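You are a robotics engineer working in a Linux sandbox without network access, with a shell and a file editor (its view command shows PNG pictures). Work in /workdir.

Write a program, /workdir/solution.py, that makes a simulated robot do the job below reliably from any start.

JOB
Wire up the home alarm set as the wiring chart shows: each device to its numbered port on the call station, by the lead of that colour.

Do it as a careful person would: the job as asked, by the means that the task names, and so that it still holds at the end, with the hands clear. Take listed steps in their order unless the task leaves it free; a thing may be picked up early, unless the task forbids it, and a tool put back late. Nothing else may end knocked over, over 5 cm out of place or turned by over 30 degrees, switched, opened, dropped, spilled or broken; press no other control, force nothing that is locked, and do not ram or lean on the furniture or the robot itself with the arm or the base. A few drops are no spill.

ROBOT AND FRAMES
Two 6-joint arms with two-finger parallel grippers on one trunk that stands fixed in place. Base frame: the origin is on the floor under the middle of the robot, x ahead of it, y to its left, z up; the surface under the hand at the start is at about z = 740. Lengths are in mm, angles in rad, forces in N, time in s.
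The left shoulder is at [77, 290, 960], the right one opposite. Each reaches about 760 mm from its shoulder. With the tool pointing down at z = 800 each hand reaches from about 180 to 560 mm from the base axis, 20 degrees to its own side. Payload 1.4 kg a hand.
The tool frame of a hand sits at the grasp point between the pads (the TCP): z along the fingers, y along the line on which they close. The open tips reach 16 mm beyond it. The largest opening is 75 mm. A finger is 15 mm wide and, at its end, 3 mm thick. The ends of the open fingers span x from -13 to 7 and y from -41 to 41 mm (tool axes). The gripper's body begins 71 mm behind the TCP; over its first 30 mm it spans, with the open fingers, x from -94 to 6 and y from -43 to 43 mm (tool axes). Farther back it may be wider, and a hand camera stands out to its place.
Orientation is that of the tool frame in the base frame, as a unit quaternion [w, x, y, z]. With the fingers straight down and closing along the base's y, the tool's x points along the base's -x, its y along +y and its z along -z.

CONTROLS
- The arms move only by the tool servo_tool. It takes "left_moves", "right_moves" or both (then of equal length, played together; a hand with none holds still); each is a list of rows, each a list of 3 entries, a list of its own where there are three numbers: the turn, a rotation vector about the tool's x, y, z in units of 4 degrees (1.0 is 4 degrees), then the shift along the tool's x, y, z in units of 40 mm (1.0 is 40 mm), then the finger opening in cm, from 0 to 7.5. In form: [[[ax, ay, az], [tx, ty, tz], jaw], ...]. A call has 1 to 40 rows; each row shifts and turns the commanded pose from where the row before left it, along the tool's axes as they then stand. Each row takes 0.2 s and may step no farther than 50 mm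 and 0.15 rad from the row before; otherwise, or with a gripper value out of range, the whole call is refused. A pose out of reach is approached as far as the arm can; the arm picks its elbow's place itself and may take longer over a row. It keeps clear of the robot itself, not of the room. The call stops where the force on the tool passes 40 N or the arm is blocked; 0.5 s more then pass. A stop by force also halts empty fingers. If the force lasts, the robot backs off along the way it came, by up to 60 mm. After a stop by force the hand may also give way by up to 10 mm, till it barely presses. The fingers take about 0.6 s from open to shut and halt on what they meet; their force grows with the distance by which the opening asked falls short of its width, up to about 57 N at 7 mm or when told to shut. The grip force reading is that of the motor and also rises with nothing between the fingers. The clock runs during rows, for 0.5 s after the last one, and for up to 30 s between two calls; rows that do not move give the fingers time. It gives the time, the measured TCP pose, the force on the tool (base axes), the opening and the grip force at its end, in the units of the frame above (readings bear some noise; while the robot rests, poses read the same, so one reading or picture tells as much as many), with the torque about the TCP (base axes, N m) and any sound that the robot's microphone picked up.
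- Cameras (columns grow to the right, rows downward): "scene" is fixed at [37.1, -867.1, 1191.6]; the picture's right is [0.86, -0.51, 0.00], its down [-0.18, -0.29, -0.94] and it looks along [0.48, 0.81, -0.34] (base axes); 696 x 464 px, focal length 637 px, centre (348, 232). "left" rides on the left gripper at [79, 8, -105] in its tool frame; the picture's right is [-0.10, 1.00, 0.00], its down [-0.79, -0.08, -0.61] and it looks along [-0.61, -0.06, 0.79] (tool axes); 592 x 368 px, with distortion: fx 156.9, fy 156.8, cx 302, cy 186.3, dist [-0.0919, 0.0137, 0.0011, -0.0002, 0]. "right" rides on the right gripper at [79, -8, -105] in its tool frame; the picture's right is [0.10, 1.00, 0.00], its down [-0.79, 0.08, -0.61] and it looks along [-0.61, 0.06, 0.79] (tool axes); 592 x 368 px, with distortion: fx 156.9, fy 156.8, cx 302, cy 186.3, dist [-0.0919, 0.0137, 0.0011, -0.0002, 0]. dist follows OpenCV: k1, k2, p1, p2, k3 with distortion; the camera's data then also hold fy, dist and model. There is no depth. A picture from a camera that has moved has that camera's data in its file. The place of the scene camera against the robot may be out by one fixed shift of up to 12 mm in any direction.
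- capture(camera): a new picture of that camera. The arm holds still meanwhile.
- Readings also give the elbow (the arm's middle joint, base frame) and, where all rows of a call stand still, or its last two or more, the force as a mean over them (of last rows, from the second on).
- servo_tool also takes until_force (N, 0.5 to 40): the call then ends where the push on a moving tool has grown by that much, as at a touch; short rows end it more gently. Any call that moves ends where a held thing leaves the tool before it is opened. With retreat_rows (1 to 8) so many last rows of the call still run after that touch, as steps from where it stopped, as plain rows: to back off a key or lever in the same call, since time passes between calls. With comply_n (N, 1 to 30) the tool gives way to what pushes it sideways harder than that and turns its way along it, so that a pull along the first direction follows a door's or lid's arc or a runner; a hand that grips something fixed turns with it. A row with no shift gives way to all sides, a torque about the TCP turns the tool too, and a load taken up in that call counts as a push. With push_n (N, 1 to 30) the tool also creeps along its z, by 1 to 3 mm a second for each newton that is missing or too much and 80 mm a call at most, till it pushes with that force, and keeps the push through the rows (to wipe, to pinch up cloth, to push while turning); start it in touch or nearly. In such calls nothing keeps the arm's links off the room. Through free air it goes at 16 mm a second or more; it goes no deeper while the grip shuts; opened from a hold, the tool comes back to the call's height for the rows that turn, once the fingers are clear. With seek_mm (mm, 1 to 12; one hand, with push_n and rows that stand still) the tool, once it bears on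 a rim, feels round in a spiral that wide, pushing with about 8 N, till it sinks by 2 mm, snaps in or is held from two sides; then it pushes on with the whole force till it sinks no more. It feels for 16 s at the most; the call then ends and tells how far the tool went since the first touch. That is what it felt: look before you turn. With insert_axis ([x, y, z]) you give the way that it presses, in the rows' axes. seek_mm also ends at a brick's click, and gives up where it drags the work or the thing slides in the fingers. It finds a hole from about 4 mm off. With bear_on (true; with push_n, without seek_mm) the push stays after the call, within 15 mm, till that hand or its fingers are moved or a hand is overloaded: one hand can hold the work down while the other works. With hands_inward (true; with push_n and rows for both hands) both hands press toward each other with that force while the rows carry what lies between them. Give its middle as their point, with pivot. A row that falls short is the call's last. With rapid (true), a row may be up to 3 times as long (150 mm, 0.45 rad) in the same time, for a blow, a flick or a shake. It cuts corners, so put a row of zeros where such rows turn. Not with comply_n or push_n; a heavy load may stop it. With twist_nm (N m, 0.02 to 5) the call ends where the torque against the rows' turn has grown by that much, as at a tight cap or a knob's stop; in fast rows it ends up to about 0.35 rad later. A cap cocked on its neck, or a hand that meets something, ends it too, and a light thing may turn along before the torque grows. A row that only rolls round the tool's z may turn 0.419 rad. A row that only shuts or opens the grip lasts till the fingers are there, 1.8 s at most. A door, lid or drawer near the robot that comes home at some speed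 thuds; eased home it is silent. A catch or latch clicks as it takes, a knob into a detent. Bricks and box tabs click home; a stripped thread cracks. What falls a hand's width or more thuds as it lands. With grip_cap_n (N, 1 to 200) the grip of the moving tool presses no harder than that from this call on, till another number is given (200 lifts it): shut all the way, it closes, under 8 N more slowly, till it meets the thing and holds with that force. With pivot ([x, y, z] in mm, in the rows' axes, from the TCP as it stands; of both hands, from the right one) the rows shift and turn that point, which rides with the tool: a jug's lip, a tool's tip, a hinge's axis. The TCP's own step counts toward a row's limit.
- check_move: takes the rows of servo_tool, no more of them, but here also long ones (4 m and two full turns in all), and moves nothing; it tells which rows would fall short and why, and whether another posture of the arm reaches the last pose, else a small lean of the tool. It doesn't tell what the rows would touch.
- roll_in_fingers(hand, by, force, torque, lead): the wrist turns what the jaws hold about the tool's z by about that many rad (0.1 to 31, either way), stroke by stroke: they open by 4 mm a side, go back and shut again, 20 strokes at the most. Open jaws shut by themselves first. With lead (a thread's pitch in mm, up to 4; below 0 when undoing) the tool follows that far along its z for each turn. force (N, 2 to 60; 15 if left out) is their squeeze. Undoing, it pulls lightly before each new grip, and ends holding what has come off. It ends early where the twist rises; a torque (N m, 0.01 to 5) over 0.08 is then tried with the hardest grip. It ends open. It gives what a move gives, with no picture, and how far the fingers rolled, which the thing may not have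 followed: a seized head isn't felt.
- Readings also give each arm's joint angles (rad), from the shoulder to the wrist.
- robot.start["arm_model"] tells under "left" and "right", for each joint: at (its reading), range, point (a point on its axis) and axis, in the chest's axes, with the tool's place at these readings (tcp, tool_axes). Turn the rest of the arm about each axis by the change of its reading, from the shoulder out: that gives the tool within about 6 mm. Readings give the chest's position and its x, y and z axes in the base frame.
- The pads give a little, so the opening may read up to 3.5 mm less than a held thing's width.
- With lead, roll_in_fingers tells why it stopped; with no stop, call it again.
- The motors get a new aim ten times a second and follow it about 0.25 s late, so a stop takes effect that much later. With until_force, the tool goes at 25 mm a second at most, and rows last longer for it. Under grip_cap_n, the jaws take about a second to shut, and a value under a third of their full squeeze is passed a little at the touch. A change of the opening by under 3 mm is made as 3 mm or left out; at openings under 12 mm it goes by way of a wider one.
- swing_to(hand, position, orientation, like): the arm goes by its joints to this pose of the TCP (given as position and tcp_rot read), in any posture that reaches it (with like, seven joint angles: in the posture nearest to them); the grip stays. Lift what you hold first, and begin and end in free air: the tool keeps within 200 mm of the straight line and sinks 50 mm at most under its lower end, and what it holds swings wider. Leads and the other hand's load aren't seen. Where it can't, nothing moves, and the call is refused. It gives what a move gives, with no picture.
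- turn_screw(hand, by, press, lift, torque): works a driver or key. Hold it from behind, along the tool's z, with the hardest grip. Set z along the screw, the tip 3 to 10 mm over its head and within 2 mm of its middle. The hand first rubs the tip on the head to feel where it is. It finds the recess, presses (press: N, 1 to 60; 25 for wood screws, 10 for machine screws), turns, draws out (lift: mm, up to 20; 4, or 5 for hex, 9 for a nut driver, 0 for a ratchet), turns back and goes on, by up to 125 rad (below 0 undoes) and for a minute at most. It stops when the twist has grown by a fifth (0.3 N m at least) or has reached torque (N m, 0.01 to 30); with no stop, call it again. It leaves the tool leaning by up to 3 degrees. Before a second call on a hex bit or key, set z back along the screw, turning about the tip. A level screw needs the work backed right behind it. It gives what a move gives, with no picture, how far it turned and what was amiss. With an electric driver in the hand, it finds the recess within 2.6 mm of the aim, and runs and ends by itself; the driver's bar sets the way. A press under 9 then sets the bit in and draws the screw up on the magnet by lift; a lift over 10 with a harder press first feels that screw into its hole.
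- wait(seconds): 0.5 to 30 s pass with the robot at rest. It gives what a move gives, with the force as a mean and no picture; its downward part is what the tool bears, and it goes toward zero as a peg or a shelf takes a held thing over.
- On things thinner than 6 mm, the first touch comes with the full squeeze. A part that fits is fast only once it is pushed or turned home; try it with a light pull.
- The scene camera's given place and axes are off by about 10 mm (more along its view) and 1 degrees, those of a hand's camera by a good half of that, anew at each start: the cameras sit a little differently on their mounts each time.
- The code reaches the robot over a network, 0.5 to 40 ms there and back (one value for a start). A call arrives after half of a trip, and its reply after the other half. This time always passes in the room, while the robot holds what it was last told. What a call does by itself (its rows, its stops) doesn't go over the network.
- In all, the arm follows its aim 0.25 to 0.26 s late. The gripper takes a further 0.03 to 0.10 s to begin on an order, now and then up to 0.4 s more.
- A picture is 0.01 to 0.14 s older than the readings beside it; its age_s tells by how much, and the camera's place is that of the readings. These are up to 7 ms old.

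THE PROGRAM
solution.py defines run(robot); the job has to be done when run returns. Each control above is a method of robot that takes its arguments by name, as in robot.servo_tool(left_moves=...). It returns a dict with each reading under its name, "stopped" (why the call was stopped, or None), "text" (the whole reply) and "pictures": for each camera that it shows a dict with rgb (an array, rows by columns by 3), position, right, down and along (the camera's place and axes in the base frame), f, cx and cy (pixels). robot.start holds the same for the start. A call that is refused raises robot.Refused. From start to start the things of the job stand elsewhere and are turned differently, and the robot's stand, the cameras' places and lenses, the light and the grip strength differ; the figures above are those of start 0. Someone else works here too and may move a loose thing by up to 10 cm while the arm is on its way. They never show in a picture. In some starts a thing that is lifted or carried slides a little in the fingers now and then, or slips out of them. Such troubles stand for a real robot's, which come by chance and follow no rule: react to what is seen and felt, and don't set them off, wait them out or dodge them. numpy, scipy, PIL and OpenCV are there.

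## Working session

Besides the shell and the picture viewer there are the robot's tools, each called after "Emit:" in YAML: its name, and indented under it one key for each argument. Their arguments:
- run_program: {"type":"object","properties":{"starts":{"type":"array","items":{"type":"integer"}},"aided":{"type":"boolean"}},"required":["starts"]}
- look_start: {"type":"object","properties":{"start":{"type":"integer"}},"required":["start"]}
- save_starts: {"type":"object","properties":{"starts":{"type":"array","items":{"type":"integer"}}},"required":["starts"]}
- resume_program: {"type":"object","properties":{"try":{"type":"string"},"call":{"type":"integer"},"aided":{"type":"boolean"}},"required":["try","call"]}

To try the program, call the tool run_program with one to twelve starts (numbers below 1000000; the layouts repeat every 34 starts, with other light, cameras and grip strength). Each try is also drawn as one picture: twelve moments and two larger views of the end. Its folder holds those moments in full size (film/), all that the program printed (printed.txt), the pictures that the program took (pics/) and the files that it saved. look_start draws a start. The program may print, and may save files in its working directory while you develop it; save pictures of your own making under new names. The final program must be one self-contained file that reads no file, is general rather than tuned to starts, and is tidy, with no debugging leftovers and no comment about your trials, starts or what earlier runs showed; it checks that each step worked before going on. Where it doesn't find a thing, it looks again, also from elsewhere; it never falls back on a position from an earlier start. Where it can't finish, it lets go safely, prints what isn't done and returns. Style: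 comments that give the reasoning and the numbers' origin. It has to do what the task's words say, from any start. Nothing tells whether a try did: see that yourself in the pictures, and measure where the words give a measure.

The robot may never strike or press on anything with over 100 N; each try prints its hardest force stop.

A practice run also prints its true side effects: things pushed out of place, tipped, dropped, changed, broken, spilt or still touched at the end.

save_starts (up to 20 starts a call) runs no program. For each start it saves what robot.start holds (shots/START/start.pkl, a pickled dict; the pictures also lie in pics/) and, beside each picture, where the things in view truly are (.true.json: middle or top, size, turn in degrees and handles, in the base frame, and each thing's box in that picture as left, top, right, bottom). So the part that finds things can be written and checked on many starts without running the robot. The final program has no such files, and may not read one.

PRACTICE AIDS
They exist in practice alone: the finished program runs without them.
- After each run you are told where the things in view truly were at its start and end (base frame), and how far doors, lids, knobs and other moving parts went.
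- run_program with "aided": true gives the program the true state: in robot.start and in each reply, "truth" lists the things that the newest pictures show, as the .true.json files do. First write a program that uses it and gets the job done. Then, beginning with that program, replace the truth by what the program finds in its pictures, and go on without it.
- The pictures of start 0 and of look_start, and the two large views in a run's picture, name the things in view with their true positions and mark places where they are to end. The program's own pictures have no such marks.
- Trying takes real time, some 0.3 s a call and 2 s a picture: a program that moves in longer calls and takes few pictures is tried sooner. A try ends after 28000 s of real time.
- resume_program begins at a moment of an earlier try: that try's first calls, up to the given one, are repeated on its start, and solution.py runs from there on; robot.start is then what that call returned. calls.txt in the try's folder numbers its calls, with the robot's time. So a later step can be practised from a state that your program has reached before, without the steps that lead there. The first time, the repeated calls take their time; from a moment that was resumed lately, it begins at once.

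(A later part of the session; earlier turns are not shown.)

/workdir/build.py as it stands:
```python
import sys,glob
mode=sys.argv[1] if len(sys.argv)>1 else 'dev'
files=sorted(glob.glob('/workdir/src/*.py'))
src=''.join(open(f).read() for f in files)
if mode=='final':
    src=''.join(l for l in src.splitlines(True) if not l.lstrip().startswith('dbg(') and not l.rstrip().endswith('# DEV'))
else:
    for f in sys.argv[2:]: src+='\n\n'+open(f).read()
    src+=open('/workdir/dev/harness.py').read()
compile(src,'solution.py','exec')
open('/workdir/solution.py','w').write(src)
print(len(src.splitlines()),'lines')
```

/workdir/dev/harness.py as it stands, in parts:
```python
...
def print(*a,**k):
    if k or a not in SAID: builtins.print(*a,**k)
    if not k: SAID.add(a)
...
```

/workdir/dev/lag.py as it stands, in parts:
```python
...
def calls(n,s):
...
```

Emit:
run_program:
  starts: [3400,3401,3402,3403,3404,3405,3406,3407,3408,3409,3410,3411]
  aided: false

```text
start 3400: the program ran to its end; ended at 442 s after 295 calls; force stops 0; side effects: none; picture: runs/037_start3400/film.png
truly, at the start (base frame, mm): green lead middle [483.0, 311.0, 743.0]; green plug middle [567.0, 359.0, 746.0], turned -57.0 degrees; green plug middle [595.0, 315.0, 746.0], turned -57.0 degrees; red lead middle [293.0, 310.0, 742.0]; red plug middle [402.0, 301.0, 746.0], turned -109.0 degrees; red plug middle [385.0, 251.0, 746.0], turned -109.0 degrees; yellow lead middle [296.0, -213.0, 742.0]; yellow plug middle [405.0, -217.0, 746.0], turned -105.0 degrees; yellow plug middle [391.0, -267.0, 746.0], turned -105.0 degrees; blue lead middle [517.0, -450.0, 743.0]; blue plug middle [618.0, -407.0, 746.0], turned -81.0 degrees; blue plug middle [626.0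, -458.0, 746.0], turned -81.0 degrees; medicine cup middle [370.0, -540.0, 760.0], turned -90.0 degrees; air filter middle [395.0, -640.0, 754.0], turned -90.0 degrees; mist baffle middle [475.0, -530.0, 754.0], turned -90.0 degrees; chestnut bar middle [495.0, 680.0, 748.0], turned -2.0 degrees
truly, at the end (base frame, mm): green lead middle [388.0, 128.0, 767.0]; green plug middle [463.0, 22.0, 774.0], turned -91.0 degrees; green plug middle [463.0, 238.0, 774.0], turned -90.0 degrees; red lead middle [367.0, 109.0, 758.0]; red plug middle [463.0, 66.0, 774.0], turned -90.0 degrees; red plug middle [463.0, 150.0, 774.0], turned -90.0 degrees; yellow lead middle [366.0, -102.0, 758.0]; yellow plug middle [463.0, -138.0, 774.0], turned -90.0 degrees; yellow plug middle [463.0, -66.0, 774.0], turned -89.0 degrees; blue lead middle [384.0, -124.0, 766.0]; blue plug middle [463.0, -225.0, 774.0], turned -90.0 degrees; blue plug middle [463.0, -22.0, 774.0], turned -90.0 degrees; medicine cup middle [370.0, -540.0, 760.0], turned -90.0 degrees; mist baffle middle [475.0, -530.0, 754.0], turned -90.0 degrees; air filter middle [395.0, -640.0, 754.0], turned -90.0 degrees; chestnut bar middle [495.0, 680.0, 748.0], turned -2.0 degrees
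All eight plugs are home.

start 3401: the program ran to its end; ended at 488 s after 330 calls; force stops 0; side effects: none; picture: runs/037_start3401/film.png
truly, at the start (base frame, mm): green lead middle [632.0, 530.0, 743.0]; green plug middle [739.0, 549.0, 746.0], turned -94.0 degrees; green plug middle [735.0, 497.0, 746.0], turned -94.0 degrees; red lead middle [319.0, 417.0, 740.0]; red plug middle [426.0, 441.0, 746.0], turned -91.0 degrees; red plug middle [425.0, 389.0, 746.0], turned -91.0 degrees; yellow lead middle [365.0, -239.0, 743.0]; yellow plug middle [461.0, -187.0, 746.0], turned -75.0 degrees; yellow plug middle [474.0, -237.0, 746.0], turned -75.0 degrees; blue lead middle [512.0, -260.0, 743.0]; blue plug middle [620.0, -272.0, 746.0], turned -110.0 degrees; blue plug middle [602.0, -321.0, 746.0], turned -110.0 degrees; medicine cup middle [420.0, -440.0, 760.0], turned -90.0 degrees; air filter middle [445.0, -540.0, 754.0], turned -90.0 degrees; mist baffle middle [525.0, -430.0, 754.0], turned -90.0 degrees
truly, at the end (base frame, mm): green lead middle [436.0, 230.0, 767.0]; green plug middle [513.0, 122.0, 774.0], turned -90.0 degrees; green plug middle [513.0, 338.0, 774.0], turned -90.0 degrees; red lead middle [417.0, 208.0, 759.0]; red plug middle [513.0, 166.0, 774.0], turned -90.0 degrees; red plug middle [513.0, 250.0, 774.0], turned -90.0 degrees; yellow lead middle [416.0, -2.0, 759.0]; yellow plug middle [513.0, -38.0, 774.0], turned -90.0 degrees; yellow plug middle [513.0, 34.0, 774.0], turned -90.0 degrees; blue lead middle [435.0, -24.0, 766.0]; blue plug middle [513.0, -125.0, 774.0], turned -90.0 degrees; blue plug middle [513.0, 78.0, 774.0], turned -89.0 degrees; medicine cup middle [420.0, -440.0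, 760.0], turned -90.0 degrees; air filter middle [445.0, -540.0, 754.0], turned -90.0 degrees; mist baffle middle [525.0, -430.0, 754.0], turned -90.0 degrees
All eight plugs are home.

start 3402: the program ran to its end; ended at 485 s after 329 calls; force stops 0; side effects: none; picture: runs/037_start3402/film.png
truly, at the start (base frame, mm): green lead middle [514.0, 317.0, 743.0]; green plug middle [618.0, 349.0, 746.0], turned -86.0 degrees; green plug middle [621.0, 297.0, 746.0], turned -86.0 degrees; red lead middle [372.0, 275.0, 743.0]; red plug middle [472.0, 318.0, 746.0], turned -80.0 degrees; red plug middle [481.0, 267.0, 746.0], turned -80.0 degrees; yellow lead middle [392.0, -420.0, 743.0]; yellow plug middle [485.0, -364.0, 746.0], turned -73.0 degrees; yellow plug middle [500.0, -414.0, 746.0], turned -73.0 degrees; blue lead middle [546.0, -480.0, 743.0]; blue plug middle [654.0, -493.0, 746.0], turned -111.0 degrees; blue plug middle [635.0, -541.0, 746.0], turned -111.0 degrees; medicine cup middle [370.0, -590.0, 760.0], turned -90.0 degrees; mist baffle middle [475.0, -580.0, 754.0], turned -90.0 degrees; air filter middle [395.0, -690.0, 754.0], turned -90.0 degrees; chestnut bar middle [495.0, 630.0, 748.0], turned -2.0 degrees
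truly, at the end (base frame, mm): green lead middle [388.0, 80.0, 766.0]; green plug middle [463.0, -28.0, 774.0], turned -90.0 degrees; green plug middle [463.0, 188.0, 774.0], turned -90.0 degrees; red lead middle [367.0, 59.0, 759.0]; red plug middle [463.0, 16.0, 774.0], turned -90.0 degrees; red plug middle [463.0, 100.0, 774.0], turned -90.0 degrees; yellow lead middle [366.0, -153.0, 759.0]; yellow plug middle [463.0, -188.0, 774.0], turned -90.0 degrees; yellow plug middle [463.0, -116.0, 774.0], turned -90.0 degrees; blue lead middle [386.0, -174.0, 766.0]; blue plug middle [463.0, -275.0, 774.0], turned -91.0 degrees; blue plug middle [463.0, -72.0, 774.0], turned -90.0 degrees; medicine cup middle [370.0, -590.0, 760.0], turned -90.0 degrees; mist baffle middle [475.0, -580.0, 754.0], turned -90.0 degrees; air filter middle [395.0, -690.0, 754.0], turned -90.0 degrees; chestnut bar middle [495.0, 630.0, 748.0], turned -2.0 degrees
All eight plugs are home.

start 3403: the program ran to its end; ended at 456 s after 298 calls; force stops 0; side effects: none; picture: runs/037_start3403/film.png
truly, at the start (base frame, mm): green lead middle [577.0, 469.0, 743.0]; green plug middle [684.0, 451.0, 746.0], turned -114.0 degrees; green plug middle [663.0, 403.0, 746.0], turned -114.0 degrees; red lead middle [319.0, 317.0, 743.0]; red plug middle [426.0, 295.0, 746.0], turned -116.0 degrees; red plug middle [404.0, 248.0, 746.0], turned -116.0 degrees; yellow lead middle [293.0, -188.0, 742.0]; yellow plug middle [402.0, -186.0, 746.0], turned -103.0 degrees; yellow plug middle [391.0, -236.0, 746.0], turned -103.0 degrees; blue lead middle [501.0, -300.0, 743.0]; blue plug middle [613.0, -311.0, 746.0], turned -126.0 degrees; blue plug middle [583.0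, -353.0, 746.0], turned -126.0 degrees; chestnut bar middle [495.0, 680.0, 748.0], turned -2.0 degrees
truly, at the end (base frame, mm): green lead middle [386.0, 130.0, 766.0]; green plug middle [463.0, 22.0, 774.0], turned -90.0 degrees; green plug middle [463.0, 238.0, 774.0], turned -90.0 degrees; red lead middle [367.0, 109.0, 758.0]; red plug middle [463.0, 66.0, 774.0], turned -90.0 degrees; red plug middle [463.0, 150.0, 774.0], turned -90.0 degrees; yellow lead middle [366.0, -97.0, 759.0]; yellow plug middle [463.0, -138.0, 774.0], turned -90.0 degrees; yellow plug middle [463.0, -66.0, 774.0], turned -90.0 degrees; blue lead middle [389.0, -121.0, 764.0]; blue plug middle [463.0, -225.0, 774.0], turned -90.0 degrees; blue plug middle [463.0, -22.0, 774.0], turned -90.0 degrees; medicine cup middle [370.0, -540.0, 760.0], turned -90.0 degrees; mist baffle middle [475.0, -530.0, 754.0], turned -90.0 degrees; air filter middle [395.0, -640.0, 754.0], turned -90.0 degrees; chestnut bar middle [495.0, 680.0, 748.0], turned -2.0 degrees
All eight plugs are home.

start 3404: the program ran to its end; ended at 664 s after 429 calls; force stops 0; side effects: none; picture: runs/037_start3404/film.png
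truly, at the start (base frame, mm): green lead middle [573.0, 373.0, 745.0]; green plug middle [666.0, 407.0, 746.0], turned -70.0 degrees; green plug middle [684.0, 358.0, 746.0], turned -70.0 degrees; red lead middle [513.0, 378.0, 743.0]; red plug middle [616.0, 344.0, 746.0], turned -122.0 degrees; yellow lead middle [273.0, -361.0, 741.0]; yellow plug middle [375.0, -323.0, 746.0], turned -83.0 degrees; yellow plug middle [381.0, -375.0, 746.0], turned -83.0 degrees; blue lead middle [558.0, -307.0, 743.0]; blue plug middle [669.0, -324.0, 746.0], turned -126.0 degrees; blue plug middle [639.0, -366.0, 746.0], turned -126.0 degrees; chestnut bar middle [495.0, 680.0, 748.0], turned -2.0 degrees
truly, at the end (base frame, mm): green lead middle [393.0, 134.0, 770.0]; green plug middle [463.0, 22.0, 774.0], turned -90.0 degrees; green plug middle [463.0, 238.0, 774.0], turned -89.0 degrees; red lead middle [368.0, 108.0, 758.0]; red plug middle [463.0, 66.0, 774.0], turned -90.0 degrees; red plug middle [463.0, 150.0, 774.0], turned -90.0 degrees; yellow lead middle [366.0, -98.0, 759.0]; yellow plug middle [463.0, -138.0, 774.0], turned -90.0 degrees; yellow plug middle [463.0, -66.0, 774.0], turned -90.0 degrees; blue lead middle [389.0, -121.0, 764.0]; blue plug middle [463.0, -225.0, 774.0], turned -90.0 degrees; blue plug middle [463.0, -22.0, 774.0], turned -89.0 degrees; medicine cup middle [370.0, -540.0, 760.0], turned -90.0 degrees; mist baffle middle [475.0, -530.0, 754.0], turned -90.0 degrees; air filter middle [395.0, -640.0, 754.0], turned -90.0 degrees; chestnut bar middle [495.0, 680.0, 748.0], turned -2.0 degrees
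the red cord is no longer where it was seen; trying again
All eight plugs are home.

start 3405: the program ran to its end; ended at 494 s after 326 calls; force stops 0; side effects: none; picture: runs/037_start3405/film.png
truly, at the start (base frame, mm): green lead middle [520.0, 483.0, 743.0]; green plug middle [626.0, 510.0, 746.0], turned -89.0 degrees; green plug middle [626.0, 458.0, 746.0], turned -89.0 degrees; red lead middle [307.0, 366.0, 738.0]; red plug middle [415.0, 361.0, 746.0], turned -106.0 degrees; red plug middle [401.0, 311.0, 746.0], turned -106.0 degrees; yellow lead middle [383.0, -176.0, 743.0]; yellow plug middle [489.0, -201.0, 746.0], turned -117.0 degrees; yellow plug middle [465.0, -247.0, 746.0], turned -117.0 degrees; blue lead middle [667.0, -216.0, 743.0]; blue plug middle [775.0, -227.0, 746.0], turned -110.0 degrees; blue plug middle [758.0, -276.0, 746.0], turned -110.0 degrees; medicine cup middle [420.0, -440.0, 760.0], turned -90.0 degrees; air filter middle [445.0, -540.0, 754.0], turned -90.0 degrees; mist baffle middle [525.0, -430.0, 754.0], turned -90.0 degrees; nebuliser middle [495.0, -760.0, 781.0], turned -90.0 degrees
truly, at the end (base frame, mm): green lead middle [435.0, 230.0, 766.0]; green plug middle [513.0, 122.0, 774.0], turned -90.0 degrees; green plug middle [513.0, 338.0, 774.0], turned -90.0 degrees; red lead middle [417.0, 209.0, 758.0]; red plug middle [513.0, 166.0, 774.0], turned -90.0 degrees; red plug middle [513.0, 250.0, 774.0], turned -90.0 degrees; yellow lead middle [416.0, -2.0, 758.0]; yellow plug middle [513.0, -38.0, 774.0], turned -90.0 degrees; yellow plug middle [513.0, 34.0, 774.0], turned -89.0 degrees; blue lead middle [437.0, -23.0, 766.0]; blue plug middle [513.0, -125.0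, 774.0], turned -90.0 degrees; blue plug middle [513.0, 78.0, 774.0], turned -89.0 degrees; medicine cup middle [420.0, -440.0, 760.0], turned -90.0 degrees; air filter middle [445.0, -540.0, 754.0], turned -90.0 degrees; mist baffle middle [525.0, -430.0, 754.0], turned -90.0 degrees
All eight plugs are home.

start 3406: the program ran to its end; ended at 455 s after 305 calls; force stops 1, the hardest at 40 N; side effects: none; picture: runs/037_start3406/film.png
truly, at the start (base frame, mm): green lead middle [478.0, 435.0, 743.0]; green plug middle [585.0, 455.0, 746.0], turned -94.0 degrees; green plug middle [582.0, 403.0, 746.0], turned -94.0 degrees; red lead middle [299.0, 335.0, 742.0]; red plug middle [408.0, 346.0, 746.0], turned -98.0 degrees; red plug middle [401.0, 295.0, 746.0], turned -98.0 degrees; yellow lead middle [254.0, -273.0, 738.0]; yellow plug middle [360.0, -249.0, 746.0], turned -91.0 degrees; yellow plug middle [359.0, -301.0, 746.0], turned -91.0 degrees; blue lead middle [516.0, -317.0, 743.0]; blue plug middle [624.0, -340.0, 746.0], turned -120.0 degrees; blue plug middle [598.0, -385.0, 746.0], turned -120.0 degrees; medicine cup middle [370.0, -540.0, 760.0], turned -90.0 degrees; air filter middle [395.0, -640.0, 754.0], turned -90.0 degrees; mist baffle middle [475.0, -530.0, 754.0], turned -90.0 degrees
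truly, at the end (base frame, mm): green lead middle [385.0, 131.0, 766.0]; green plug middle [463.0, 22.0, 774.0], turned -91.0 degrees; green plug middle [463.0, 238.0, 774.0], turned -90.0 degrees; red lead middle [367.0, 109.0, 758.0]; red plug middle [463.0, 66.0, 774.0], turned -91.0 degrees; red plug middle [463.0, 150.0, 774.0], turned -90.0 degrees; yellow lead middle [367.0, -99.0, 758.0]; yellow plug middle [463.0, -138.0, 774.0], turned -90.0 degrees; yellow plug middle [463.0, -66.0, 774.0], turned -90.0 degrees; blue lead middle [386.0, -123.0, 766.0]; blue plug middle [463.0, -225.0, 774.0], turned -90.0 degrees; blue plug middle [463.0, -22.0, 774.0], turned -89.0 degrees; medicine cup middle [370.0, -540.0, 760.0], turned -90.0 degrees; mist baffle middle [475.0, -530.0, 754.0], turned -90.0 degrees; air filter middle [395.0, -640.0, 754.0], turned -90.0 degrees; chestnut bar middle [495.0, 680.0, 748.0], turned -2.0 degrees
All eight plugs are home.

start 3407: the program ran to its end; ended at 453 s after 298 calls; force stops 0; side effects: none; picture: runs/037_start3407/film.png
truly, at the start (base frame, mm): green lead middle [681.0, 454.0, 743.0]; green plug middle [789.0, 440.0, 746.0], turned -112.0 degrees; green plug middle [770.0, 391.0, 746.0], turned -112.0 degrees; red lead middle [340.0, 390.0, 742.0]; red plug middle [442.0, 429.0, 746.0], turned -83.0 degrees; red plug middle [448.0, 377.0, 746.0], turned -83.0 degrees; yellow lead middle [335.0, -145.0, 742.0]; yellow plug middle [444.0, -144.0, 746.0], turned -103.0 degrees; yellow plug middle [432.0, -195.0, 746.0], turned -103.0 degrees; blue lead middle [498.0, -333.0, 743.0]; blue plug middle [605.0, -353.0, 746.0], turned -115.0 degrees; blue plug middle [583.0,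 -401.0, 746.0], turned -115.0 degrees; medicine cup middle [420.0, -490.0, 760.0], turned -90.0 degrees; air filter middle [445.0, -590.0, 754.0], turned -90.0 degrees; mist baffle middle [525.0, -480.0, 754.0], turned -90.0 degrees
truly, at the end (base frame, mm): green lead middle [437.0, 180.0, 766.0]; green plug middle [513.0, 72.0, 774.0], turned -90.0 degrees; green plug middle [513.0, 288.0, 774.0], turned -90.0 degrees; red lead middle [417.0, 157.0, 759.0]; red plug middle [513.0, 116.0, 774.0], turned -90.0 degrees; red plug middle [513.0, 200.0, 774.0], turned -90.0 degrees; yellow lead middle [416.0, -50.0, 759.0]; yellow plug middle [513.0, -88.0, 774.0], turned -90.0 degrees; yellow plug middle [513.0, -16.0, 774.0], turned -90.0 degrees; blue lead middle [436.0, -73.0, 766.0]; blue plug middle [513.0, -175.0, 774.0], turned -90.0 degrees; blue plug middle [513.0, 28.0, 774.0], turned -90.0 degrees; medicine cup middle [420.0, -490.0, 760.0], turned -90.0 degrees; mist baffle middle [525.0, -480.0, 754.0], turned -90.0 degrees; air filter middle [445.0, -590.0, 754.0], turned -90.0 degrees
All eight plugs are home.

start 3408: the program ran to its end; ended at 502 s after 343 calls; force stops 0; side effects: none; picture: runs/037_start3408/film.png
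truly, at the start (base frame, mm): green lead middle [599.0, 405.0, 747.0]; green plug middle [666.0, 488.0, 746.0], turned -52.0 degrees; green plug middle [698.0, 447.0, 746.0], turned -52.0 degrees; red lead middle [457.0, 420.0, 743.0]; red plug middle [566.0, 422.0, 746.0], turned -103.0 degrees; red plug middle [555.0, 371.0, 746.0], turned -103.0 degrees; yellow lead middle [518.0, -281.0, 743.0]; yellow plug middle [624.0, -259.0, 746.0], turned -92.0 degrees; yellow plug middle [623.0, -311.0, 746.0], turned -92.0 degrees; blue lead middle [526.0, -392.0, 743.0]; blue plug middle [631.0, -363.0, 746.0], turned -89.0 degrees; blue plug middle [632.0, -415.0, 746.0], turned -89.0 degrees; medicine cup middle [370.0, -490.0, 760.0], turned -90.0 degrees; air filter middle [395.0, -590.0, 754.0], turned -90.0 degrees; mist baffle middle [475.0, -480.0, 754.0], turned -90.0 degrees; chestnut bar middle [495.0, 730.0, 748.0], turned -2.0 degrees
truly, at the end (base frame, mm): green lead middle [384.0, 180.0, 767.0]; green plug middle [463.0, 72.0, 774.0], turned -91.0 degrees; green plug middle [463.0, 288.0, 774.0], turned -90.0 degrees; red lead middle [367.0, 159.0, 758.0]; red plug middle [463.0, 116.0, 774.0], turned -91.0 degrees; red plug middle [463.0, 200.0, 774.0], turned -90.0 degrees; yellow lead middle [366.0, -52.0, 758.0]; yellow plug middle [463.0, -88.0, 774.0], turned -90.0 degrees; yellow plug middle [463.0, -16.0, 774.0], turned -90.0 degrees; blue lead middle [385.0, -73.0, 766.0]; blue plug middle [463.0, -175.0, 774.0], turned -90.0 degrees; blue plug middle [463.0, 28.0, 774.0], turned -90.0 degrees; medicine cup middle [370.0, -490.0, 760.0], turned -90.0 degrees; mist baffle middle [475.0, -480.0, 754.0], turned -90.0 degrees; air filter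 middle [395.0, -590.0, 754.0], turned -90.0 degrees
All eight plugs are home.

start 3409: the program ran to its end; ended at 452 s after 293 calls; force stops 0; side effects: none; picture: runs/037_start3409/film.png
truly, at the start (base frame, mm): green lead middle [487.0, 282.0, 743.0]; green plug middle [588.0, 323.0, 746.0], turned -82.0 degrees; red lead middle [320.0, 171.0, 743.0]; red plug middle [427.0, 191.0, 746.0], turned -93.0 degrees; red plug middle [424.0, 140.0, 746.0], turned -93.0 degrees; yellow lead middle [371.0, -454.0, 743.0]; yellow plug middle [471.0, -411.0, 746.0], turned -81.0 degrees; yellow plug middle [479.0, -462.0, 746.0], turned -81.0 degrees; blue lead middle [634.0, -515.0, 743.0]; blue plug middle [700.0, -429.0, 746.0], turned -52.0 degrees; blue plug middle [732.0, -470.0, 746.0], turned -52.0 degrees; medicine cup middle [370.0, -640.0, 760.0], turned -90.0 degrees; chestnut bar middle [495.0, 580.0, 748.0], turned -2.0 degrees; mist baffle middle [475.0, -630.0, 754.0], turned -90.0 degrees; air filter middle [395.0, -740.0, 754.0], turned -90.0 degrees; balm box middle [620.0, 580.0, 749.0], turned 2.0 degrees
truly, at the end (base frame, mm): green lead middle [386.0, 30.0, 766.0]; green plug middle [463.0, -78.0, 774.0], turned -90.0 degrees; green plug middle [463.0, 138.0, 774.0], turned -90.0 degrees; red lead middle [367.0, 8.0, 759.0]; red plug middle [463.0, -34.0, 774.0], turned -90.0 degrees; red plug middle [463.0, 50.0, 774.0], turned -90.0 degrees; yellow lead middle [366.0, -202.0, 758.0]; yellow plug middle [463.0, -238.0, 774.0], turned -90.0 degrees; yellow plug middle [463.0, -166.0, 774.0], turned -90.0 degrees; blue lead middle [384.0, -224.0, 766.0]; blue plug middle [463.0, -325.0, 774.0], turned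 -90.0 degrees; blue plug middle [463.0, -122.0, 774.0], turned -89.0 degrees; medicine cup middle [370.0, -640.0, 760.0], turned -90.0 degrees; chestnut bar middle [495.0, 580.0, 748.0], turned -2.0 degrees; mist baffle middle [475.0, -630.0, 754.0], turned -90.0 degrees; air filter middle [395.0, -740.0, 754.0], turned -90.0 degrees
All eight plugs are home.

start 3410: the program ran to its end; ended at 558 s after 348 calls; force stops 0; side effects: none; picture: runs/037_start3410/film.png
truly, at the start (base frame, mm): green lead middle [493.0, 485.0, 743.0]; green plug middle [598.0, 455.0, 746.0], turned -120.0 degrees; green plug middle [572.0, 410.0, 746.0], turned -120.0 degrees; red lead middle [369.0, 388.0, 743.0]; red plug middle [477.0, 403.0, 746.0], turned -96.0 degrees; red plug middle [472.0, 351.0, 746.0], turned -96.0 degrees; yellow lead middle [468.0, -312.0, 743.0]; yellow plug middle [577.0, -300.0, 746.0], turned -69.0 degrees; blue lead middle [602.0, -297.0, 743.0]; blue plug middle [674.0, -217.0, 746.0], turned -90.0 degrees; blue plug middle [674.0, -269.0, 746.0], turned -90.0 degrees; medicine cup middle [370.0, -490.0, 760.0], turned -90.0 degrees; air filter middle [395.0, -590.0, 754.0], turned -90.0 degrees; mist baffle middle [475.0, -480.0, 754.0], turned -90.0 degrees; chestnut bar middle [495.0, 730.0, 748.0], turned -2.0 degrees
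truly, at the end (base frame, mm): green lead middle [385.0, 180.0, 767.0]; green plug middle [463.0, 72.0, 774.0], turned -90.0 degrees; green plug middle [462.0, 288.0, 774.0], turned -90.0 degrees; red lead middle [384.0, 126.0, 757.0]; red plug middle [463.0, 200.0, 774.0], turned -90.0 degrees; red plug middle [463.0, 116.0, 774.0], turned -91.0 degrees; yellow lead middle [367.0, -51.0, 759.0]; yellow plug middle [463.0, -88.0, 774.0], turned -90.0 degrees; yellow plug middle [463.0, -16.0, 774.0], turned -90.0 degrees; blue lead middle [399.0, -76.0, 767.0]; blue plug middle [463.0, 28.0, 774.0], turned -90.0 degrees; blue plug middle [463.0, -175.0, 774.0], turned -91.0 degrees; medicine cup middle [370.0, -490.0, 760.0], turned -90.0 degrees; mist baffle middle [475.0, -480.0, 754.0], turned -90.0 degrees; air filter middle [395.0, -590.0, 754.0], turned -90.0 degrees
All eight plugs are home.

start 3411: the program ran to its end; ended at 450 s after 301 calls; force stops 0; side effects: none; picture: runs/037_start3411/film.png
truly, at the start (base frame, mm): green lead middle [378.0, 456.0, 743.0]; green plug middle [487.0, 461.0, 746.0], turned -101.0 degrees; green plug middle [477.0, 410.0, 746.0], turned -101.0 degrees; red lead middle [364.0, 342.0, 743.0]; red plug middle [471.0, 367.0, 746.0], turned -91.0 degrees; red plug middle [470.0, 315.0, 746.0], turned -91.0 degrees; yellow lead middle [307.0, -307.0, 743.0]; yellow plug middle [413.0, -285.0, 746.0], turned -93.0 degrees; yellow plug middle [412.0, -340.0, 746.0], turned -93.0 degrees; blue lead middle [437.0, -349.0, 743.0]; blue plug middle [535.0, -302.0, 746.0], turned -79.0 degrees; blue plug middle [545.0, -353.0, 746.0], turned -78.0 degrees
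truly, at the end (base frame, mm): green lead middle [386.0, 130.0, 766.0]; green plug middle [463.0, 22.0, 774.0], turned -90.0 degrees; green plug middle [463.0, 238.0, 774.0], turned -90.0 degrees; red lead middle [367.0, 109.0, 758.0]; red plug middle [463.0, 66.0, 774.0], turned -90.0 degrees; red plug middle [463.0, 150.0, 774.0], turned -90.0 degrees; yellow lead middle [366.0, -103.0, 759.0]; yellow plug middle [463.0, -138.0, 774.0], turned -90.0 degrees; yellow plug middle [463.0, -66.0, 774.0], turned -90.0 degrees; blue lead middle [383.0, -124.0, 766.0]; blue plug middle [463.0, -225.0, 774.0], turned -90.0 degrees; blue plug middle [463.0, -22.0, 774.0], turned -90.0 degrees; medicine cup middle [370.0, -540.0, 760.0], turned -90.0 degrees; mist baffle middle [475.0, -530.0, 754.0], turned -90.0 degrees; air filter middle [395.0, -640.0, 754.0], turned -90.0 degrees; chestnut bar middle [495.0, 680.0, 748.0], turned -2.0 degrees
All eight plugs are home.
```

View /workdir/runs/037_start3410/film.png

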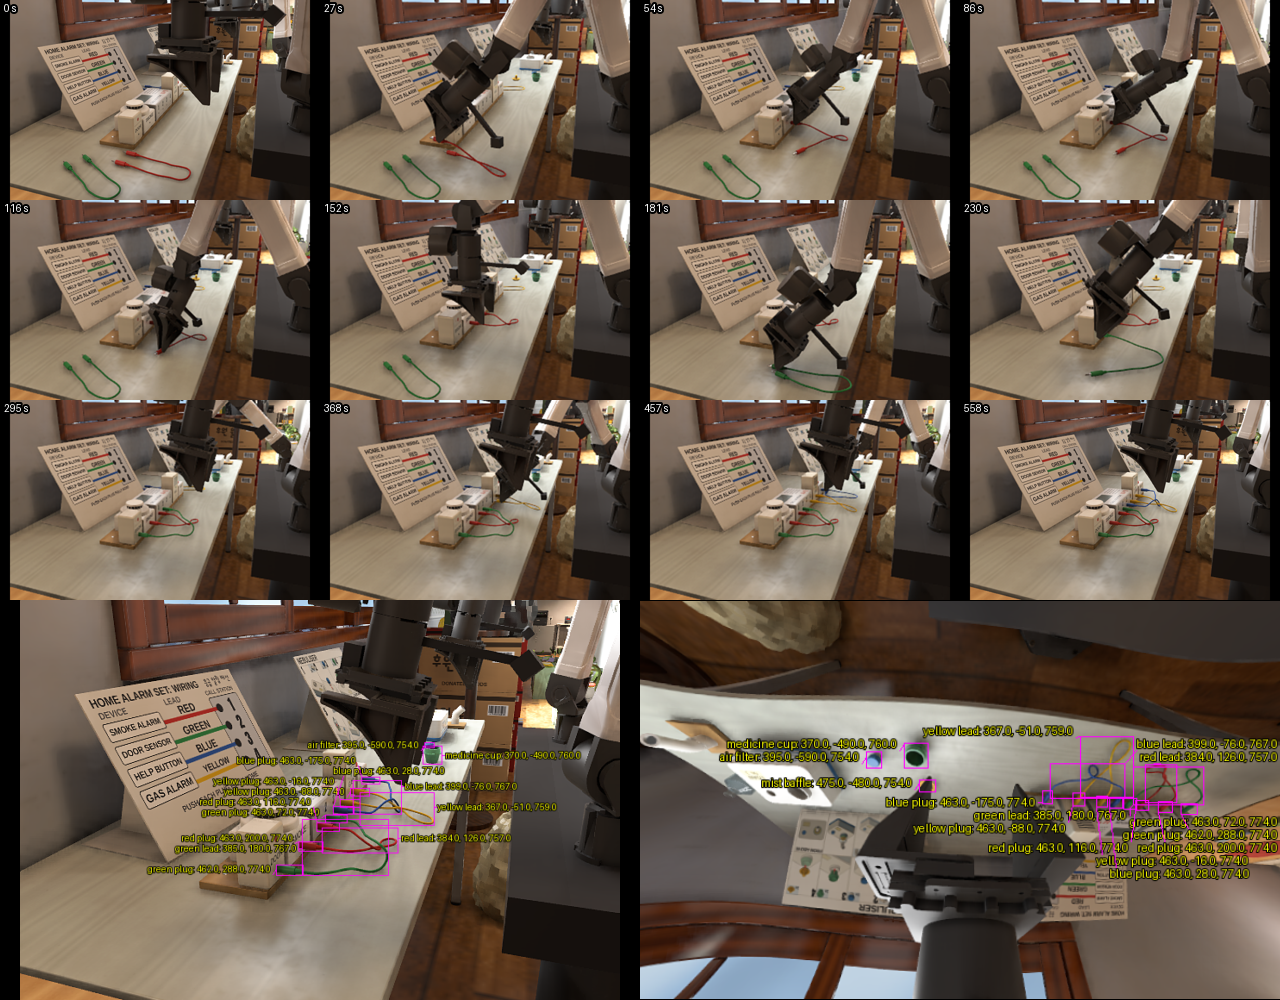

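```bash
cd /workdir && ls runs/037_start3406 && grep -n -i "stop" runs/037_start3406/calls.txt | head; head -5 runs/037_start3406/calls.txt | cut -c1-300
```

```text
calls.txt
film
film.png
pics
printed.txt
solution.py
1 1.4 s servo_tool
2 3.7 s servo_tool
3 3.8 s capture
4 6.3 s servo_tool
5 6.3 s capture
```

```bash
cd /workdir && cp solution.py final_v10.py && python build.py dev && cat dev/sum.py | head -50
```

```text
1333 lines
import sys,glob,re,pickle;import numpy as np
ALL=pickle.load(open('/workdir/dev/ALL.pkl','rb'))
n=int(sys.argv[1]);C=[];Dn=[];T=[]
for d in sorted(glob.glob('/workdir/runs/%03d_*'%n),key=lambda d:int(d.split('start')[1])):
    try:t=open(d+'/dbg.txt').read()
    except: print(d,'no dbg');continue
    ev=[]
    for l in t.splitlines():
        m=re.match(r'\[(\d+)\]\s+(.*)',l)
        if not m: ev+=[l[-150:]] if "Error" in l or "Trouble:" in l else [];continue
        k,b=m.groups()
        if b.startswith('tow'): ev.append(f'{k}:tow {b.split()[1][0]}')
        elif b.startswith('handy') and b!='handy 0 30.0': ev.append(f'{k}:{b[:10]}')
        elif b.startswith('MISS'): ev.append(f'{k}:MISS')
        elif b.startswith('TROUBLE'): ev.append(f'{k}:<{b[8:]}>')
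        elif b.startswith('pushed') and not b.startswith('pushed 9'): ev.append('S' if b.endswith('True') else f'{k}:no')
        elif b.startswith('down'): Dn.append([float(x) for x in b.split('[')[1].split(']')[0].split()])
        elif b.startswith('gap'):
            g=-float(b.split('[')[1].split()[0])
            if g>3 or float(b.split(']')[1].split()[0])<0.6: ev.append(f'{k}:gap{g:.1f}/{b.split("]")[1].split()[0]}')
        elif b.startswith('!') and 'None' not in b[:22]: ev.append(f'{k}:stop({"blocked" if "blocked" in b else "force" if "force" in b else b[:90]})')
        elif b.startswith('!') and 'thud' in b: ev.append(f'{k}:thud')
        elif b.startswith('tip  ctl'): C.append([float(x) for x in b.split('[')[1].strip(' ]').split()])
        elif b.startswith('cpu'): ev.append(f'({k} calls)')
    seen={};ev=[e for e in ev if "<" not in e or seen.setdefault(e.split(":",1)[1],[]).append(1) or len(seen[e.split(":",1)[1]])<3];print(d.split("start")[1]+":",*ev)
if C: C=np.array(C);print('ctl mean',C.mean(0).round(1),'sd',C.std(0).round(1),'max',np.abs(C).max(0))
if Dn: Dn=np.array(Dn);print('down mean',Dn.mean(0).round(1),'sd',Dn.std(0).round(1),'bad',np.sum((np.hypot(Dn[:,0],Dn[:,1])>4.5)|(Dn[:,2]>5.5)),'of',len(Dn))
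```

Emit:
run_program:
  starts: [3406]
  aided: false

```text
start 3406: the program ran to its end; ended at 443 s after 293 calls; force stops 0; side effects: none; picture: runs/038_start3406/film.png
truly, at the start (base frame, mm): green lead middle [478.0, 435.0, 743.0]; green plug middle [585.0, 455.0, 746.0], turned -94.0 degrees; green plug middle [582.0, 403.0, 746.0], turned -94.0 degrees; red lead middle [299.0, 335.0, 742.0]; red plug middle [408.0, 346.0, 746.0], turned -98.0 degrees; red plug middle [401.0, 295.0, 746.0], turned -98.0 degrees; yellow lead middle [254.0, -273.0, 738.0]; yellow plug middle [360.0, -249.0, 746.0], turned -91.0 degrees; yellow plug middle [359.0, -301.0, 746.0], turned -91.0 degrees; blue lead middle [516.0, -317.0, 743.0]; blue plug middle [624.0, -340.0, 746.0], turned -120.0 degrees; blue plug middle [598.0, -385.0, 746.0], turned -120.0 degrees; medicine cup middle [370.0, -540.0, 760.0], turned -90.0 degrees; air filter middle [395.0, -640.0, 754.0], turned -90.0 degrees; mist baffle middle [475.0, -530.0, 754.0], turned -90.0 degrees
truly, at the end (base frame, mm): green lead middle [386.0, 130.0, 766.0]; green plug middle [463.0, 22.0, 774.0], turned -91.0 degrees; green plug middle [463.0, 238.0, 774.0], turned -90.0 degrees; red lead middle [367.0, 109.0, 758.0]; red plug middle [463.0, 66.0, 774.0], turned -91.0 degrees; red plug middle [463.0, 150.0, 774.0], turned -90.0 degrees; yellow lead middle [366.0, -100.0, 758.0]; yellow plug middle [463.0, -138.0, 774.0], turned -90.0 degrees; yellow plug middle [463.0, -66.0, 774.0], turned -90.0 degrees; blue lead middle [387.0, -122.0, 766.0]; blue plug middle [463.0, -225.0, 774.0], turned -90.0 degrees; blue plug middle [463.0, -22.0, 774.0], turned -89.0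 degrees; medicine cup middle [370.0, -540.0, 760.0], turned -90.0 degrees; mist baffle middle [475.0, -530.0, 754.0], turned -90.0 degrees; air filter middle [395.0, -640.0, 754.0], turned -90.0 degrees; chestnut bar middle [495.0, 680.0, 748.0], turned -2.0 degrees
All eight plugs are home.
```

```bash
cd /workdir && python - <<'EOF'
def load(p):
    L=[l.split() for l in open(p)]
    L=[(int(l[0]),float(l[1]),l[3]) for l in L if l and l[0].isdigit()]
    out=[];t=0
    for n,tt,k in L:
        out.append((n,k[0:2],round(tt-t,1)));t=tt
    return out
a=load('runs/037_start3406/calls.txt');b=load('runs/038_start3406/calls.txt')
import difflib
ka=[(k,round(d/1.0)) if k=='se' else (k,) for n,k,d in a];kb=[(k,round(d/1.0)) if k=='se' else (k,) for n,k,d in b]
ka=[k for n,k,d in a];kb=[k for n,k,d in b]
for op in difflib.SequenceMatcher(None,ka,kb,autojunk=False).get_opcodes():
    if op[0]!='equal': print(op,a[max(0,op[1]-3):op[2]+3],'|',b[max(0,op[3]-3):op[4]+3])
EOF
grep -n "down\|tow\|handy" runs/038_start3406/dbg.txt | cut -c1-170
```

```text
('delete', 0, 146, 0, 0) [(1, 'se', 1.4), (2, 'se', 2.3), (3, 'ca', 0.1), (4, 'se', 2.5), (5, 'ca', 0.0), (6, 'se', 2.5), (7, 'ca', 0.0), (8, 'se', 2.3), (9, 'ca', 0.0), (10, 'se', 1.9), (11, 'ca', 0.1), (12, 'se', 3.0), (13, 'ca', 0.0), (14, 'se', 3.0), (15, 'ca', 0.1), (16, 'se', 1.4), (17, 'se', 1.0), (18, 'se', 1.5), (19, 'ca', 0.0), (20, 'se', 1.9), (21, 'se', 2.8), (22, 'ca', 0.0), (23, 'se', 1.9), (24, 'ca', 0.0), (25, 'se', 1.3), (26, 'ca', 0.1), (27, 'se', 1.2), (28, 'ca', 0.1), (29, 'se', 1.9), (30, 'se', 4.2), (31, 'se', 1.6), (32, 'se', 8.1), (33, 'sw', 0.8), (34, 'se', 1.5), (35, 'se', 1.6), (36, 'se', 2.1), (37, 'ca', 0.1), (38, 'se', 2.4), (39, 'ca', 0.0), (40, 'se', 3.8), (41, 'ca', 0.0), (42, 'se', 2.7), (43, 'ca',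 0.1), (44, 'se', 1.7), (45, 'se', 1.0), (46, 'se', 1.7), (47, 'ca', 0.1), (48, 'se', 1.8), (49, 'se', 3.8), (50, 'ca', 0.0), (51, 'se', 1.7), (52, 'ca', 0.0), (53, 'se', 1.3), (54, 'ca', 0.1), (55, 'se', 1.5), (56, 'ca', 0.0), (57, 'se', 1.1), (58, 'ca', 0.1), (59, 'se', 1.0), (60, 'ca', 0.1), (61, 'se', 1.0), (62, 'ca', 0.1), (63, 'se', 1.9), (64, 'se', 4.1), (65, 'se', 1.6), (66, 'se', 8.1), (67, 'sw', 0.8), (68, 'se', 1.6), (69, 'se', 1.5), (70, 'se', 2.2), (71, 'ca', 0.0), (72, 'se', 2.4), (73, 'ca', 0.0), (74, 'se', 1.8), (75, 'ca', 0.0), (76, 'se', 2.7), (77, 'ca', 0.0), (78, 'se', 1.5), (79, 'ca', 0.0), (80, 'se', 1.7), (81, 'se', 0.9), (82, 'se', 1.6), (83, 'se', 1.3), (84, 'se', 5.2), (85, 'se', 1.5), (86, 'se', 1.8), (87, 'se', 1.4), (88, 'ca', 0.0), (89, 'se', 3.2), (90, 'ca', 0.0), (91, 'se', 2.8), (92, 'ca', 0.1), (93, 'se', 1.5), (94, 'se', 0.9), (95, 'se', 1.6), (96, 'ca', 0.0), (97, 'se', 1.8), (98, 'se', 2.2), (99, 'ca', 0.0), (100, 'se', 1.7), (101, 'ca', 0.1), (102, 'se', 1.4), (103, 'ca', 0.1), (104, 'se', 1.4), (105, 'ca', 0.0), (106, 'se', 1.0), (107, 'ca', 0.1), (108, 'se', 1.9), (109, 'se', 4.1), (110, 'se', 1.6), (111, 'se', 7.7), (112, 'sw', 0.8), (113, 'se', 1.5), (114, 'se', 1.7), (115, 'se', 2.2), (116, 'ca', 0.0), (117, 'se', 2.5), (118, 'ca', 0.0), (119, 'se', 3.6), (120, 'ca', 0.0), (121, 'se', 2.7), (122, 'ca', 0.0), (123, 'se', 1.7), (124, 'se', 0.9), (125, 'se', 1.5), (126, 'ca', 0.1), (127, 'se', 1.8), (128, 'se', 4.8), (129, 'ca', 0.0), (130, 'se', 1.7), (131, 'ca', 0.0), (132, 'se', 1.3), (133, 'ca', 0.1), (134, 'se', 1.4), (135, 'ca', 0.0), (136, 'se', 1.1), (137, 'ca', 0.0), (138, 'se', 1.9), (139, 'se', 4.2), (140, 'se', 1.5), (141, 'se', 8.1), (142, 'sw', 0.8), (143, 'se', 1.6), (144, 'se', 1.5), (145, 'se', 2.2), (146, 'ca', 0.0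), (147, 'se', 2.8), (148, 'se', 2.6), (149, 'ca', 0.0)] | [(1, 'se', 1.4), (2, 'se', 2.4), (3, 'ca', 0.1)]
('insert', 276, 276, 130, 264) [(274, 'se', 1.4), (275, 'ca', 0.0), (276, 'se', 1.1), (277, 'ca', 0.1), (278, 'se', 2.0), (279, 'se', 4.2)] | [(128, 'se', 1.4), (129, 'ca', 0.1), (130, 'se', 2.0), (131, 'se', 4.2), (132, 'se', 1.5), (133, 'se', 8.2), (134, 'sw', 0.7), (135, 'se', 1.6), (136, 'se', 1.5), (137, 'se', 2.2), (138, 'ca', 0.0), (139, 'se', 2.8), (140, 'se', 2.5), (141, 'ca', 0.0), (142, 'se', 2.4), (143, 'ca', 0.1), (144, 'se', 2.7), (145, 'ca', 0.0), (146, 'se', 2.2), (147, 'ca', 0.1), (148, 'se', 1.9), (149, 'ca', 0.0), (150, 'se', 3.2), (151, 'ca', 0.1), (152, 'se', 2.7), (153, 'ca', 0.1), (154, 'se', 1.4), (155, 'se', 0.9), (156, 'se', 1.6), (157, 'ca', 0.0), (158, 'se', 1.9), (159, 'se', 2.5), (160, 'ca', 0.1), (161, 'se', 1.6), (162, 'ca', 0.0), (163, 'se', 1.3), (164, 'ca', 0.0), (165, 'se', 1.3), (166, 'ca', 0.0), (167, 'se', 1.8), (168, 'se', 4.3), (169, 'se', 1.6), (170, 'se', 8.1), (171, 'sw', 0.8), (172, 'se', 1.5), (173, 'se', 1.6), (174, 'se', 2.1), (175, 'ca', 0.1), (176, 'se', 2.3), (177, 'ca', 0.0), (178, 'se', 4.3), (179, 'ca', 0.0), (180, 'se', 2.7), (181, 'ca', 0.0), (182, 'se', 1.6), (183, 'se', 0.9), (184, 'se', 1.6), (185, 'ca', 0.0), (186, 'se', 1.8), (187, 'se', 3.6), (188, 'ca', 0.0), (189, 'se', 1.7), (190, 'ca', 0.0), (191, 'se', 1.2), (192, 'ca', 0.1), (193, 'se', 1.2), (194, 'ca', 0.1), (195, 'se', 1.8), (196, 'se', 4.2), (197, 'se', 1.5), (198, 'se', 8.2), (199, 'sw', 0.7), (200, 'se', 1.6), (201, 'se', 1.5), (202, 'se', 2.2), (203, 'ca', 0.1), (204, 'se', 2.3), (205, 'ca', 0.0), (206, 'se', 1.8), (207, 'ca', 0.0), (208, 'se', 3.1), (209, 'ca', 0.1), (210, 'se', 1.4), (211, 'ca', 0.0), (212, 'se', 1.6), (213, 'se', 0.9), (214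, 'se', 1.6), (215, 'se', 1.3), (216, 'se', 5.0), (217, 'se', 1.5), (218, 'se', 1.8), (219, 'se', 1.6), (220, 'ca', 0.0), (221, 'se', 3.0), (222, 'ca', 0.0), (223, 'se', 2.8), (224, 'ca', 0.0), (225, 'se', 1.5), (226, 'se', 0.9), (227, 'se', 1.5), (228, 'ca', 0.1), (229, 'se', 1.8), (230, 'se', 2.4), (231, 'ca', 0.0), (232, 'se', 1.5), (233, 'ca', 0.0), (234, 'se', 1.3), (235, 'ca', 0.0), (236, 'se', 1.3), (237, 'ca', 0.0), (238, 'se', 1.8), (239, 'se', 4.2), (240, 'se', 1.5), (241, 'se', 7.8), (242, 'sw', 0.7), (243, 'se', 1.6), (244, 'se', 1.5), (245, 'se', 2.2), (246, 'ca', 0.0), (247, 'se', 2.3), (248, 'ca', 0.1), (249, 'se', 3.3), (250, 'ca', 0.0), (251, 'se', 2.7), (252, 'ca', 0.0), (253, 'se', 1.4), (254, 'se', 1.0), (255, 'se', 1.5), (256, 'ca', 0.1), (257, 'se', 1.7), (258, 'se', 4.4), (259, 'ca', 0.1), (260, 'se', 1.6), (261, 'ca', 0.0), (262, 'se', 1.3), (263, 'ca', 0.0), (264, 'se', 1.4), (265, 'ca', 0.1), (266, 'se', 1.8), (267, 'se', 4.2)]
3:[11] handy 0 30.0
5:[16] down [ 2.8 -0.5  1.4] [-3.6  1.8  2.5]
23:[41] handy 0 30.0
25:[46] down [-1.   0.7  0.2] [-6.6  0.   9.1]
41:[71] tow green 0 25 10 0 1 50 0 [ -3.9 408.8  18. ] [-177.4  259.5   23. ]
43:[76] down [ 1.2 -1.6  1.6] [-1.  -1.4  5.4]
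46:[84] handy 0 30.0
48:[89] down [-1.  -1.8  0.1] [-4.9 -0.2 10.2]
64:[112] handy 0 30.0
66:[117] down [-0.6 -0.5  0.6] [-1.2 -2.3  7.7]
83:[149] handy 0 30.0
85:[154] down [0.9 0.7 0.9] [-6.4  0.8 12.5]
101:[177] handy 0 30.0
103:[182] down [-3.5 -0.2  1.2] [-6.1  0.8  7.6]
119:[207] tow blue 1 25 10 0 1 50 0 [  20.3 -339.3   18. ] [-175.9 -401.    23. ]
121:[212] down [0.  1.9 0.5] [-0.3 -1.1  5.4]
124:[220] handy 0 30.0
126:[225] down [-1.8 -2.2  0.9] [-2.3  1.2  8.6]
142:[248] handy 0 30.0
144:[253] down [-1.1 -0.2  1.2] [-6.3  3.6 10. ]
```

```bash
cd /workdir && python - <<'EOF'
L=[l.split() for l in open('runs/037_start3406/calls.txt')]
L=[(int(l[0]),float(l[1]),l[3]) for l in L if l and l[0].isdigit()]
t=0;o=[]
for n,tt,k in L:
    if n>146: o.append(f"{n}:{k[:2]}{tt-t:.1f}" if k[:2]!='ca' else 'c')
    t=tt
print(' '.join(o))
EOF
ls runs/037_start3406/pics | sed -n 50,75p | tr '\n' ' '
```

```text
147:se2.8 148:se2.6 c 150:se2.4 c 152:se2.5 c 154:se2.3 c 156:se1.9 c 158:se3.3 c 160:se2.8 c 162:se1.6 163:se1.0 164:se1.5 c 166:se1.8 167:se2.6 c 169:se1.9 c 171:se1.3 c 173:se1.3 c 175:se1.3 c 177:se1.8 178:se4.2 179:se1.5 180:se8.2 181:sw0.7 182:se1.6 183:se1.5 184:se2.2 c 186:se2.4 c 188:se4.3 c 190:se2.7 c 192:se1.6 193:se0.9 194:se1.6 c 196:se1.8 197:se3.6 c 199:se1.7 c 201:se1.3 c 203:se1.3 c 205:se1.9 206:se4.1 207:se1.6 208:se8.1 209:sw0.8 210:se1.5 211:se1.6 212:se2.1 c 214:se2.3 c 216:se1.9 c 218:se3.1 c 220:se1.5 c 222:se1.6 223:se0.9 224:se1.6 225:se1.3 226:se5.2 227:se1.5 228:se1.8 229:se1.6 c 231:se3.0 c 233:se2.8 c 235:se1.5 236:se1.0 237:se1.5 c 239:se1.9 240:se2.4 c 242:se1.7 c 244:se1.3 c 246:se1.2 c 248:se1.8 249:se4.2 250:se1.5 251:se8.0 252:sw0.7 253:se1.6 254:se1.5 255:se2.2 c 257:se2.3 c 259:se3.4 c 261:se2.7 c 263:se1.4 264:se0.9 265:se1.6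 c 267:se1.8 268:se4.4 c 270:se1.7 c 272:se1.3 c 274:se1.4 c 276:se1.1 c 278:se2.0 279:se4.2 280:se1.5 281:se8.2 282:sw0.7 283:se1.6 284:se1.5 285:se2.2 c 287:se3.0 288:se2.6 c 290:se1.6 c 292:se2.2 c 294:se2.5 c 296:se2.7 297:se2.8 c 299:se1.6 c 301:se2.1 c 303:se2.3 c 305:se2.9
070_left.png 072_left.json 072_left.png 074_left.json 074_left.png 086_left.json 086_left.png 088_left.json 088_left.png 090_left.json 090_left.png 093_left.json 093_left.png 095_left.json 095_left.png 106_left.json 106_left.png 108_left.json 108_left.png 111_left.json 111_left.png 115_left.json 115_left.png 119_left.json 119_left.png 121_left.json 
```

```bash
cd /workdir && cat > solution.py <<'EOF'
def run(robot):
    s = robot.start
    print(s.get("stopped"), "|", s.get("text", "")[:700])
EOF
```

```text
(no output)
```

Emit:
resume_program:
  try: "037_start3406"
  call: 162

```text
start 3406: the program ran to its end; ended at 238 s after 0 calls; force stops 1, the hardest at 40 N; side effects: none; picture: runs/039_start3406/film.png
truly, at the start (base frame, mm): green lead middle [478.0, 435.0, 743.0]; green plug middle [585.0, 455.0, 746.0], turned -94.0 degrees; green plug middle [582.0, 403.0, 746.0], turned -94.0 degrees; red lead middle [299.0, 335.0, 742.0]; red plug middle [408.0, 346.0, 746.0], turned -98.0 degrees; red plug middle [401.0, 295.0, 746.0], turned -98.0 degrees; yellow lead middle [254.0, -273.0, 738.0]; yellow plug middle [360.0, -249.0, 746.0], turned -91.0 degrees; yellow plug middle [359.0, -301.0, 746.0], turned -91.0 degrees; blue lead middle [516.0, -317.0, 743.0]; blue plug middle [624.0, -340.0, 746.0], turned -120.0 degrees; blue plug middle [598.0, -385.0, 746.0], turned -120.0 degrees; medicine cup middle [370.0, -540.0, 760.0], turned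 -90.0 degrees; air filter middle [395.0, -640.0, 754.0], turned -90.0 degrees; mist baffle middle [475.0, -530.0, 754.0], turned -90.0 degrees
truly, at the end (base frame, mm): green lead middle [385.0, 131.0, 766.0]; green plug middle [463.0, 22.0, 774.0], turned -91.0 degrees; green plug middle [463.0, 238.0, 774.0], turned -90.0 degrees; red lead middle [367.0, 109.0, 758.0]; red plug middle [463.0, 66.0, 774.0], turned -91.0 degrees; red plug middle [463.0, 150.0, 774.0], turned -90.0 degrees; yellow lead middle [254.0, -273.0, 738.0]; yellow plug middle [360.0, -249.0, 746.0], turned -91.0 degrees; yellow plug middle [359.0, -301.0, 746.0], turned -91.0 degrees; blue lead middle [516.0, -317.0, 743.0]; blue plug middle [624.0, -340.0, 746.0], turned -120.0 degrees; blue plug middle [598.0, -385.0, 746.0], turned -120.0 degrees; medicine cup middle [370.0, -540.0, 760.0], turned -90.0 degrees; mist baffle middle [475.0, -530.0, 754.0], turned -90.0 degrees; air filter middle [395.0, -640.0, 754.0], turned -90.0 degrees; wiring chart middle [726.0, -27.0, 873.0], turned -87.0 degrees
None | time: 237.8
left_position: [277.1, 365.9, 972.1]
left_tcp_rot: [0.088, -0.029, 0.995, -0.025]
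left_force: [0.3, -1.1, -2.4]
left_ft_torque: [0.06, 0.0, 0.05]
left_grip_width: 75.1
left_finger_force: 0.0
left_joint angles: [-0.318, -0.154, 0.0, 1.983, 1.159, 1.471, -0.251]
left_elbow: [41.1, 294.0, 1221.0]
right_position: [347.1, -249.4, 749.0]
right_tcp_rot: [0.371, 0.016, 0.928, -0.005]
right_force: [-10.4, -0.5, 17.0]
right_ft_torque: [0.18, 0.05, 0.13]
right_grip_width: 30.2
right_finger_force: 0.1
right_joint angles: [0.255, 0.396, 0.0, 2.829, -0.826, 1.766, 0.213]
right_elbow: [178.0, -269.1, 1203.0]
right joints allow a turn about the tool's z of: [1.92, -2.094]
chest position: [-0.4,
```

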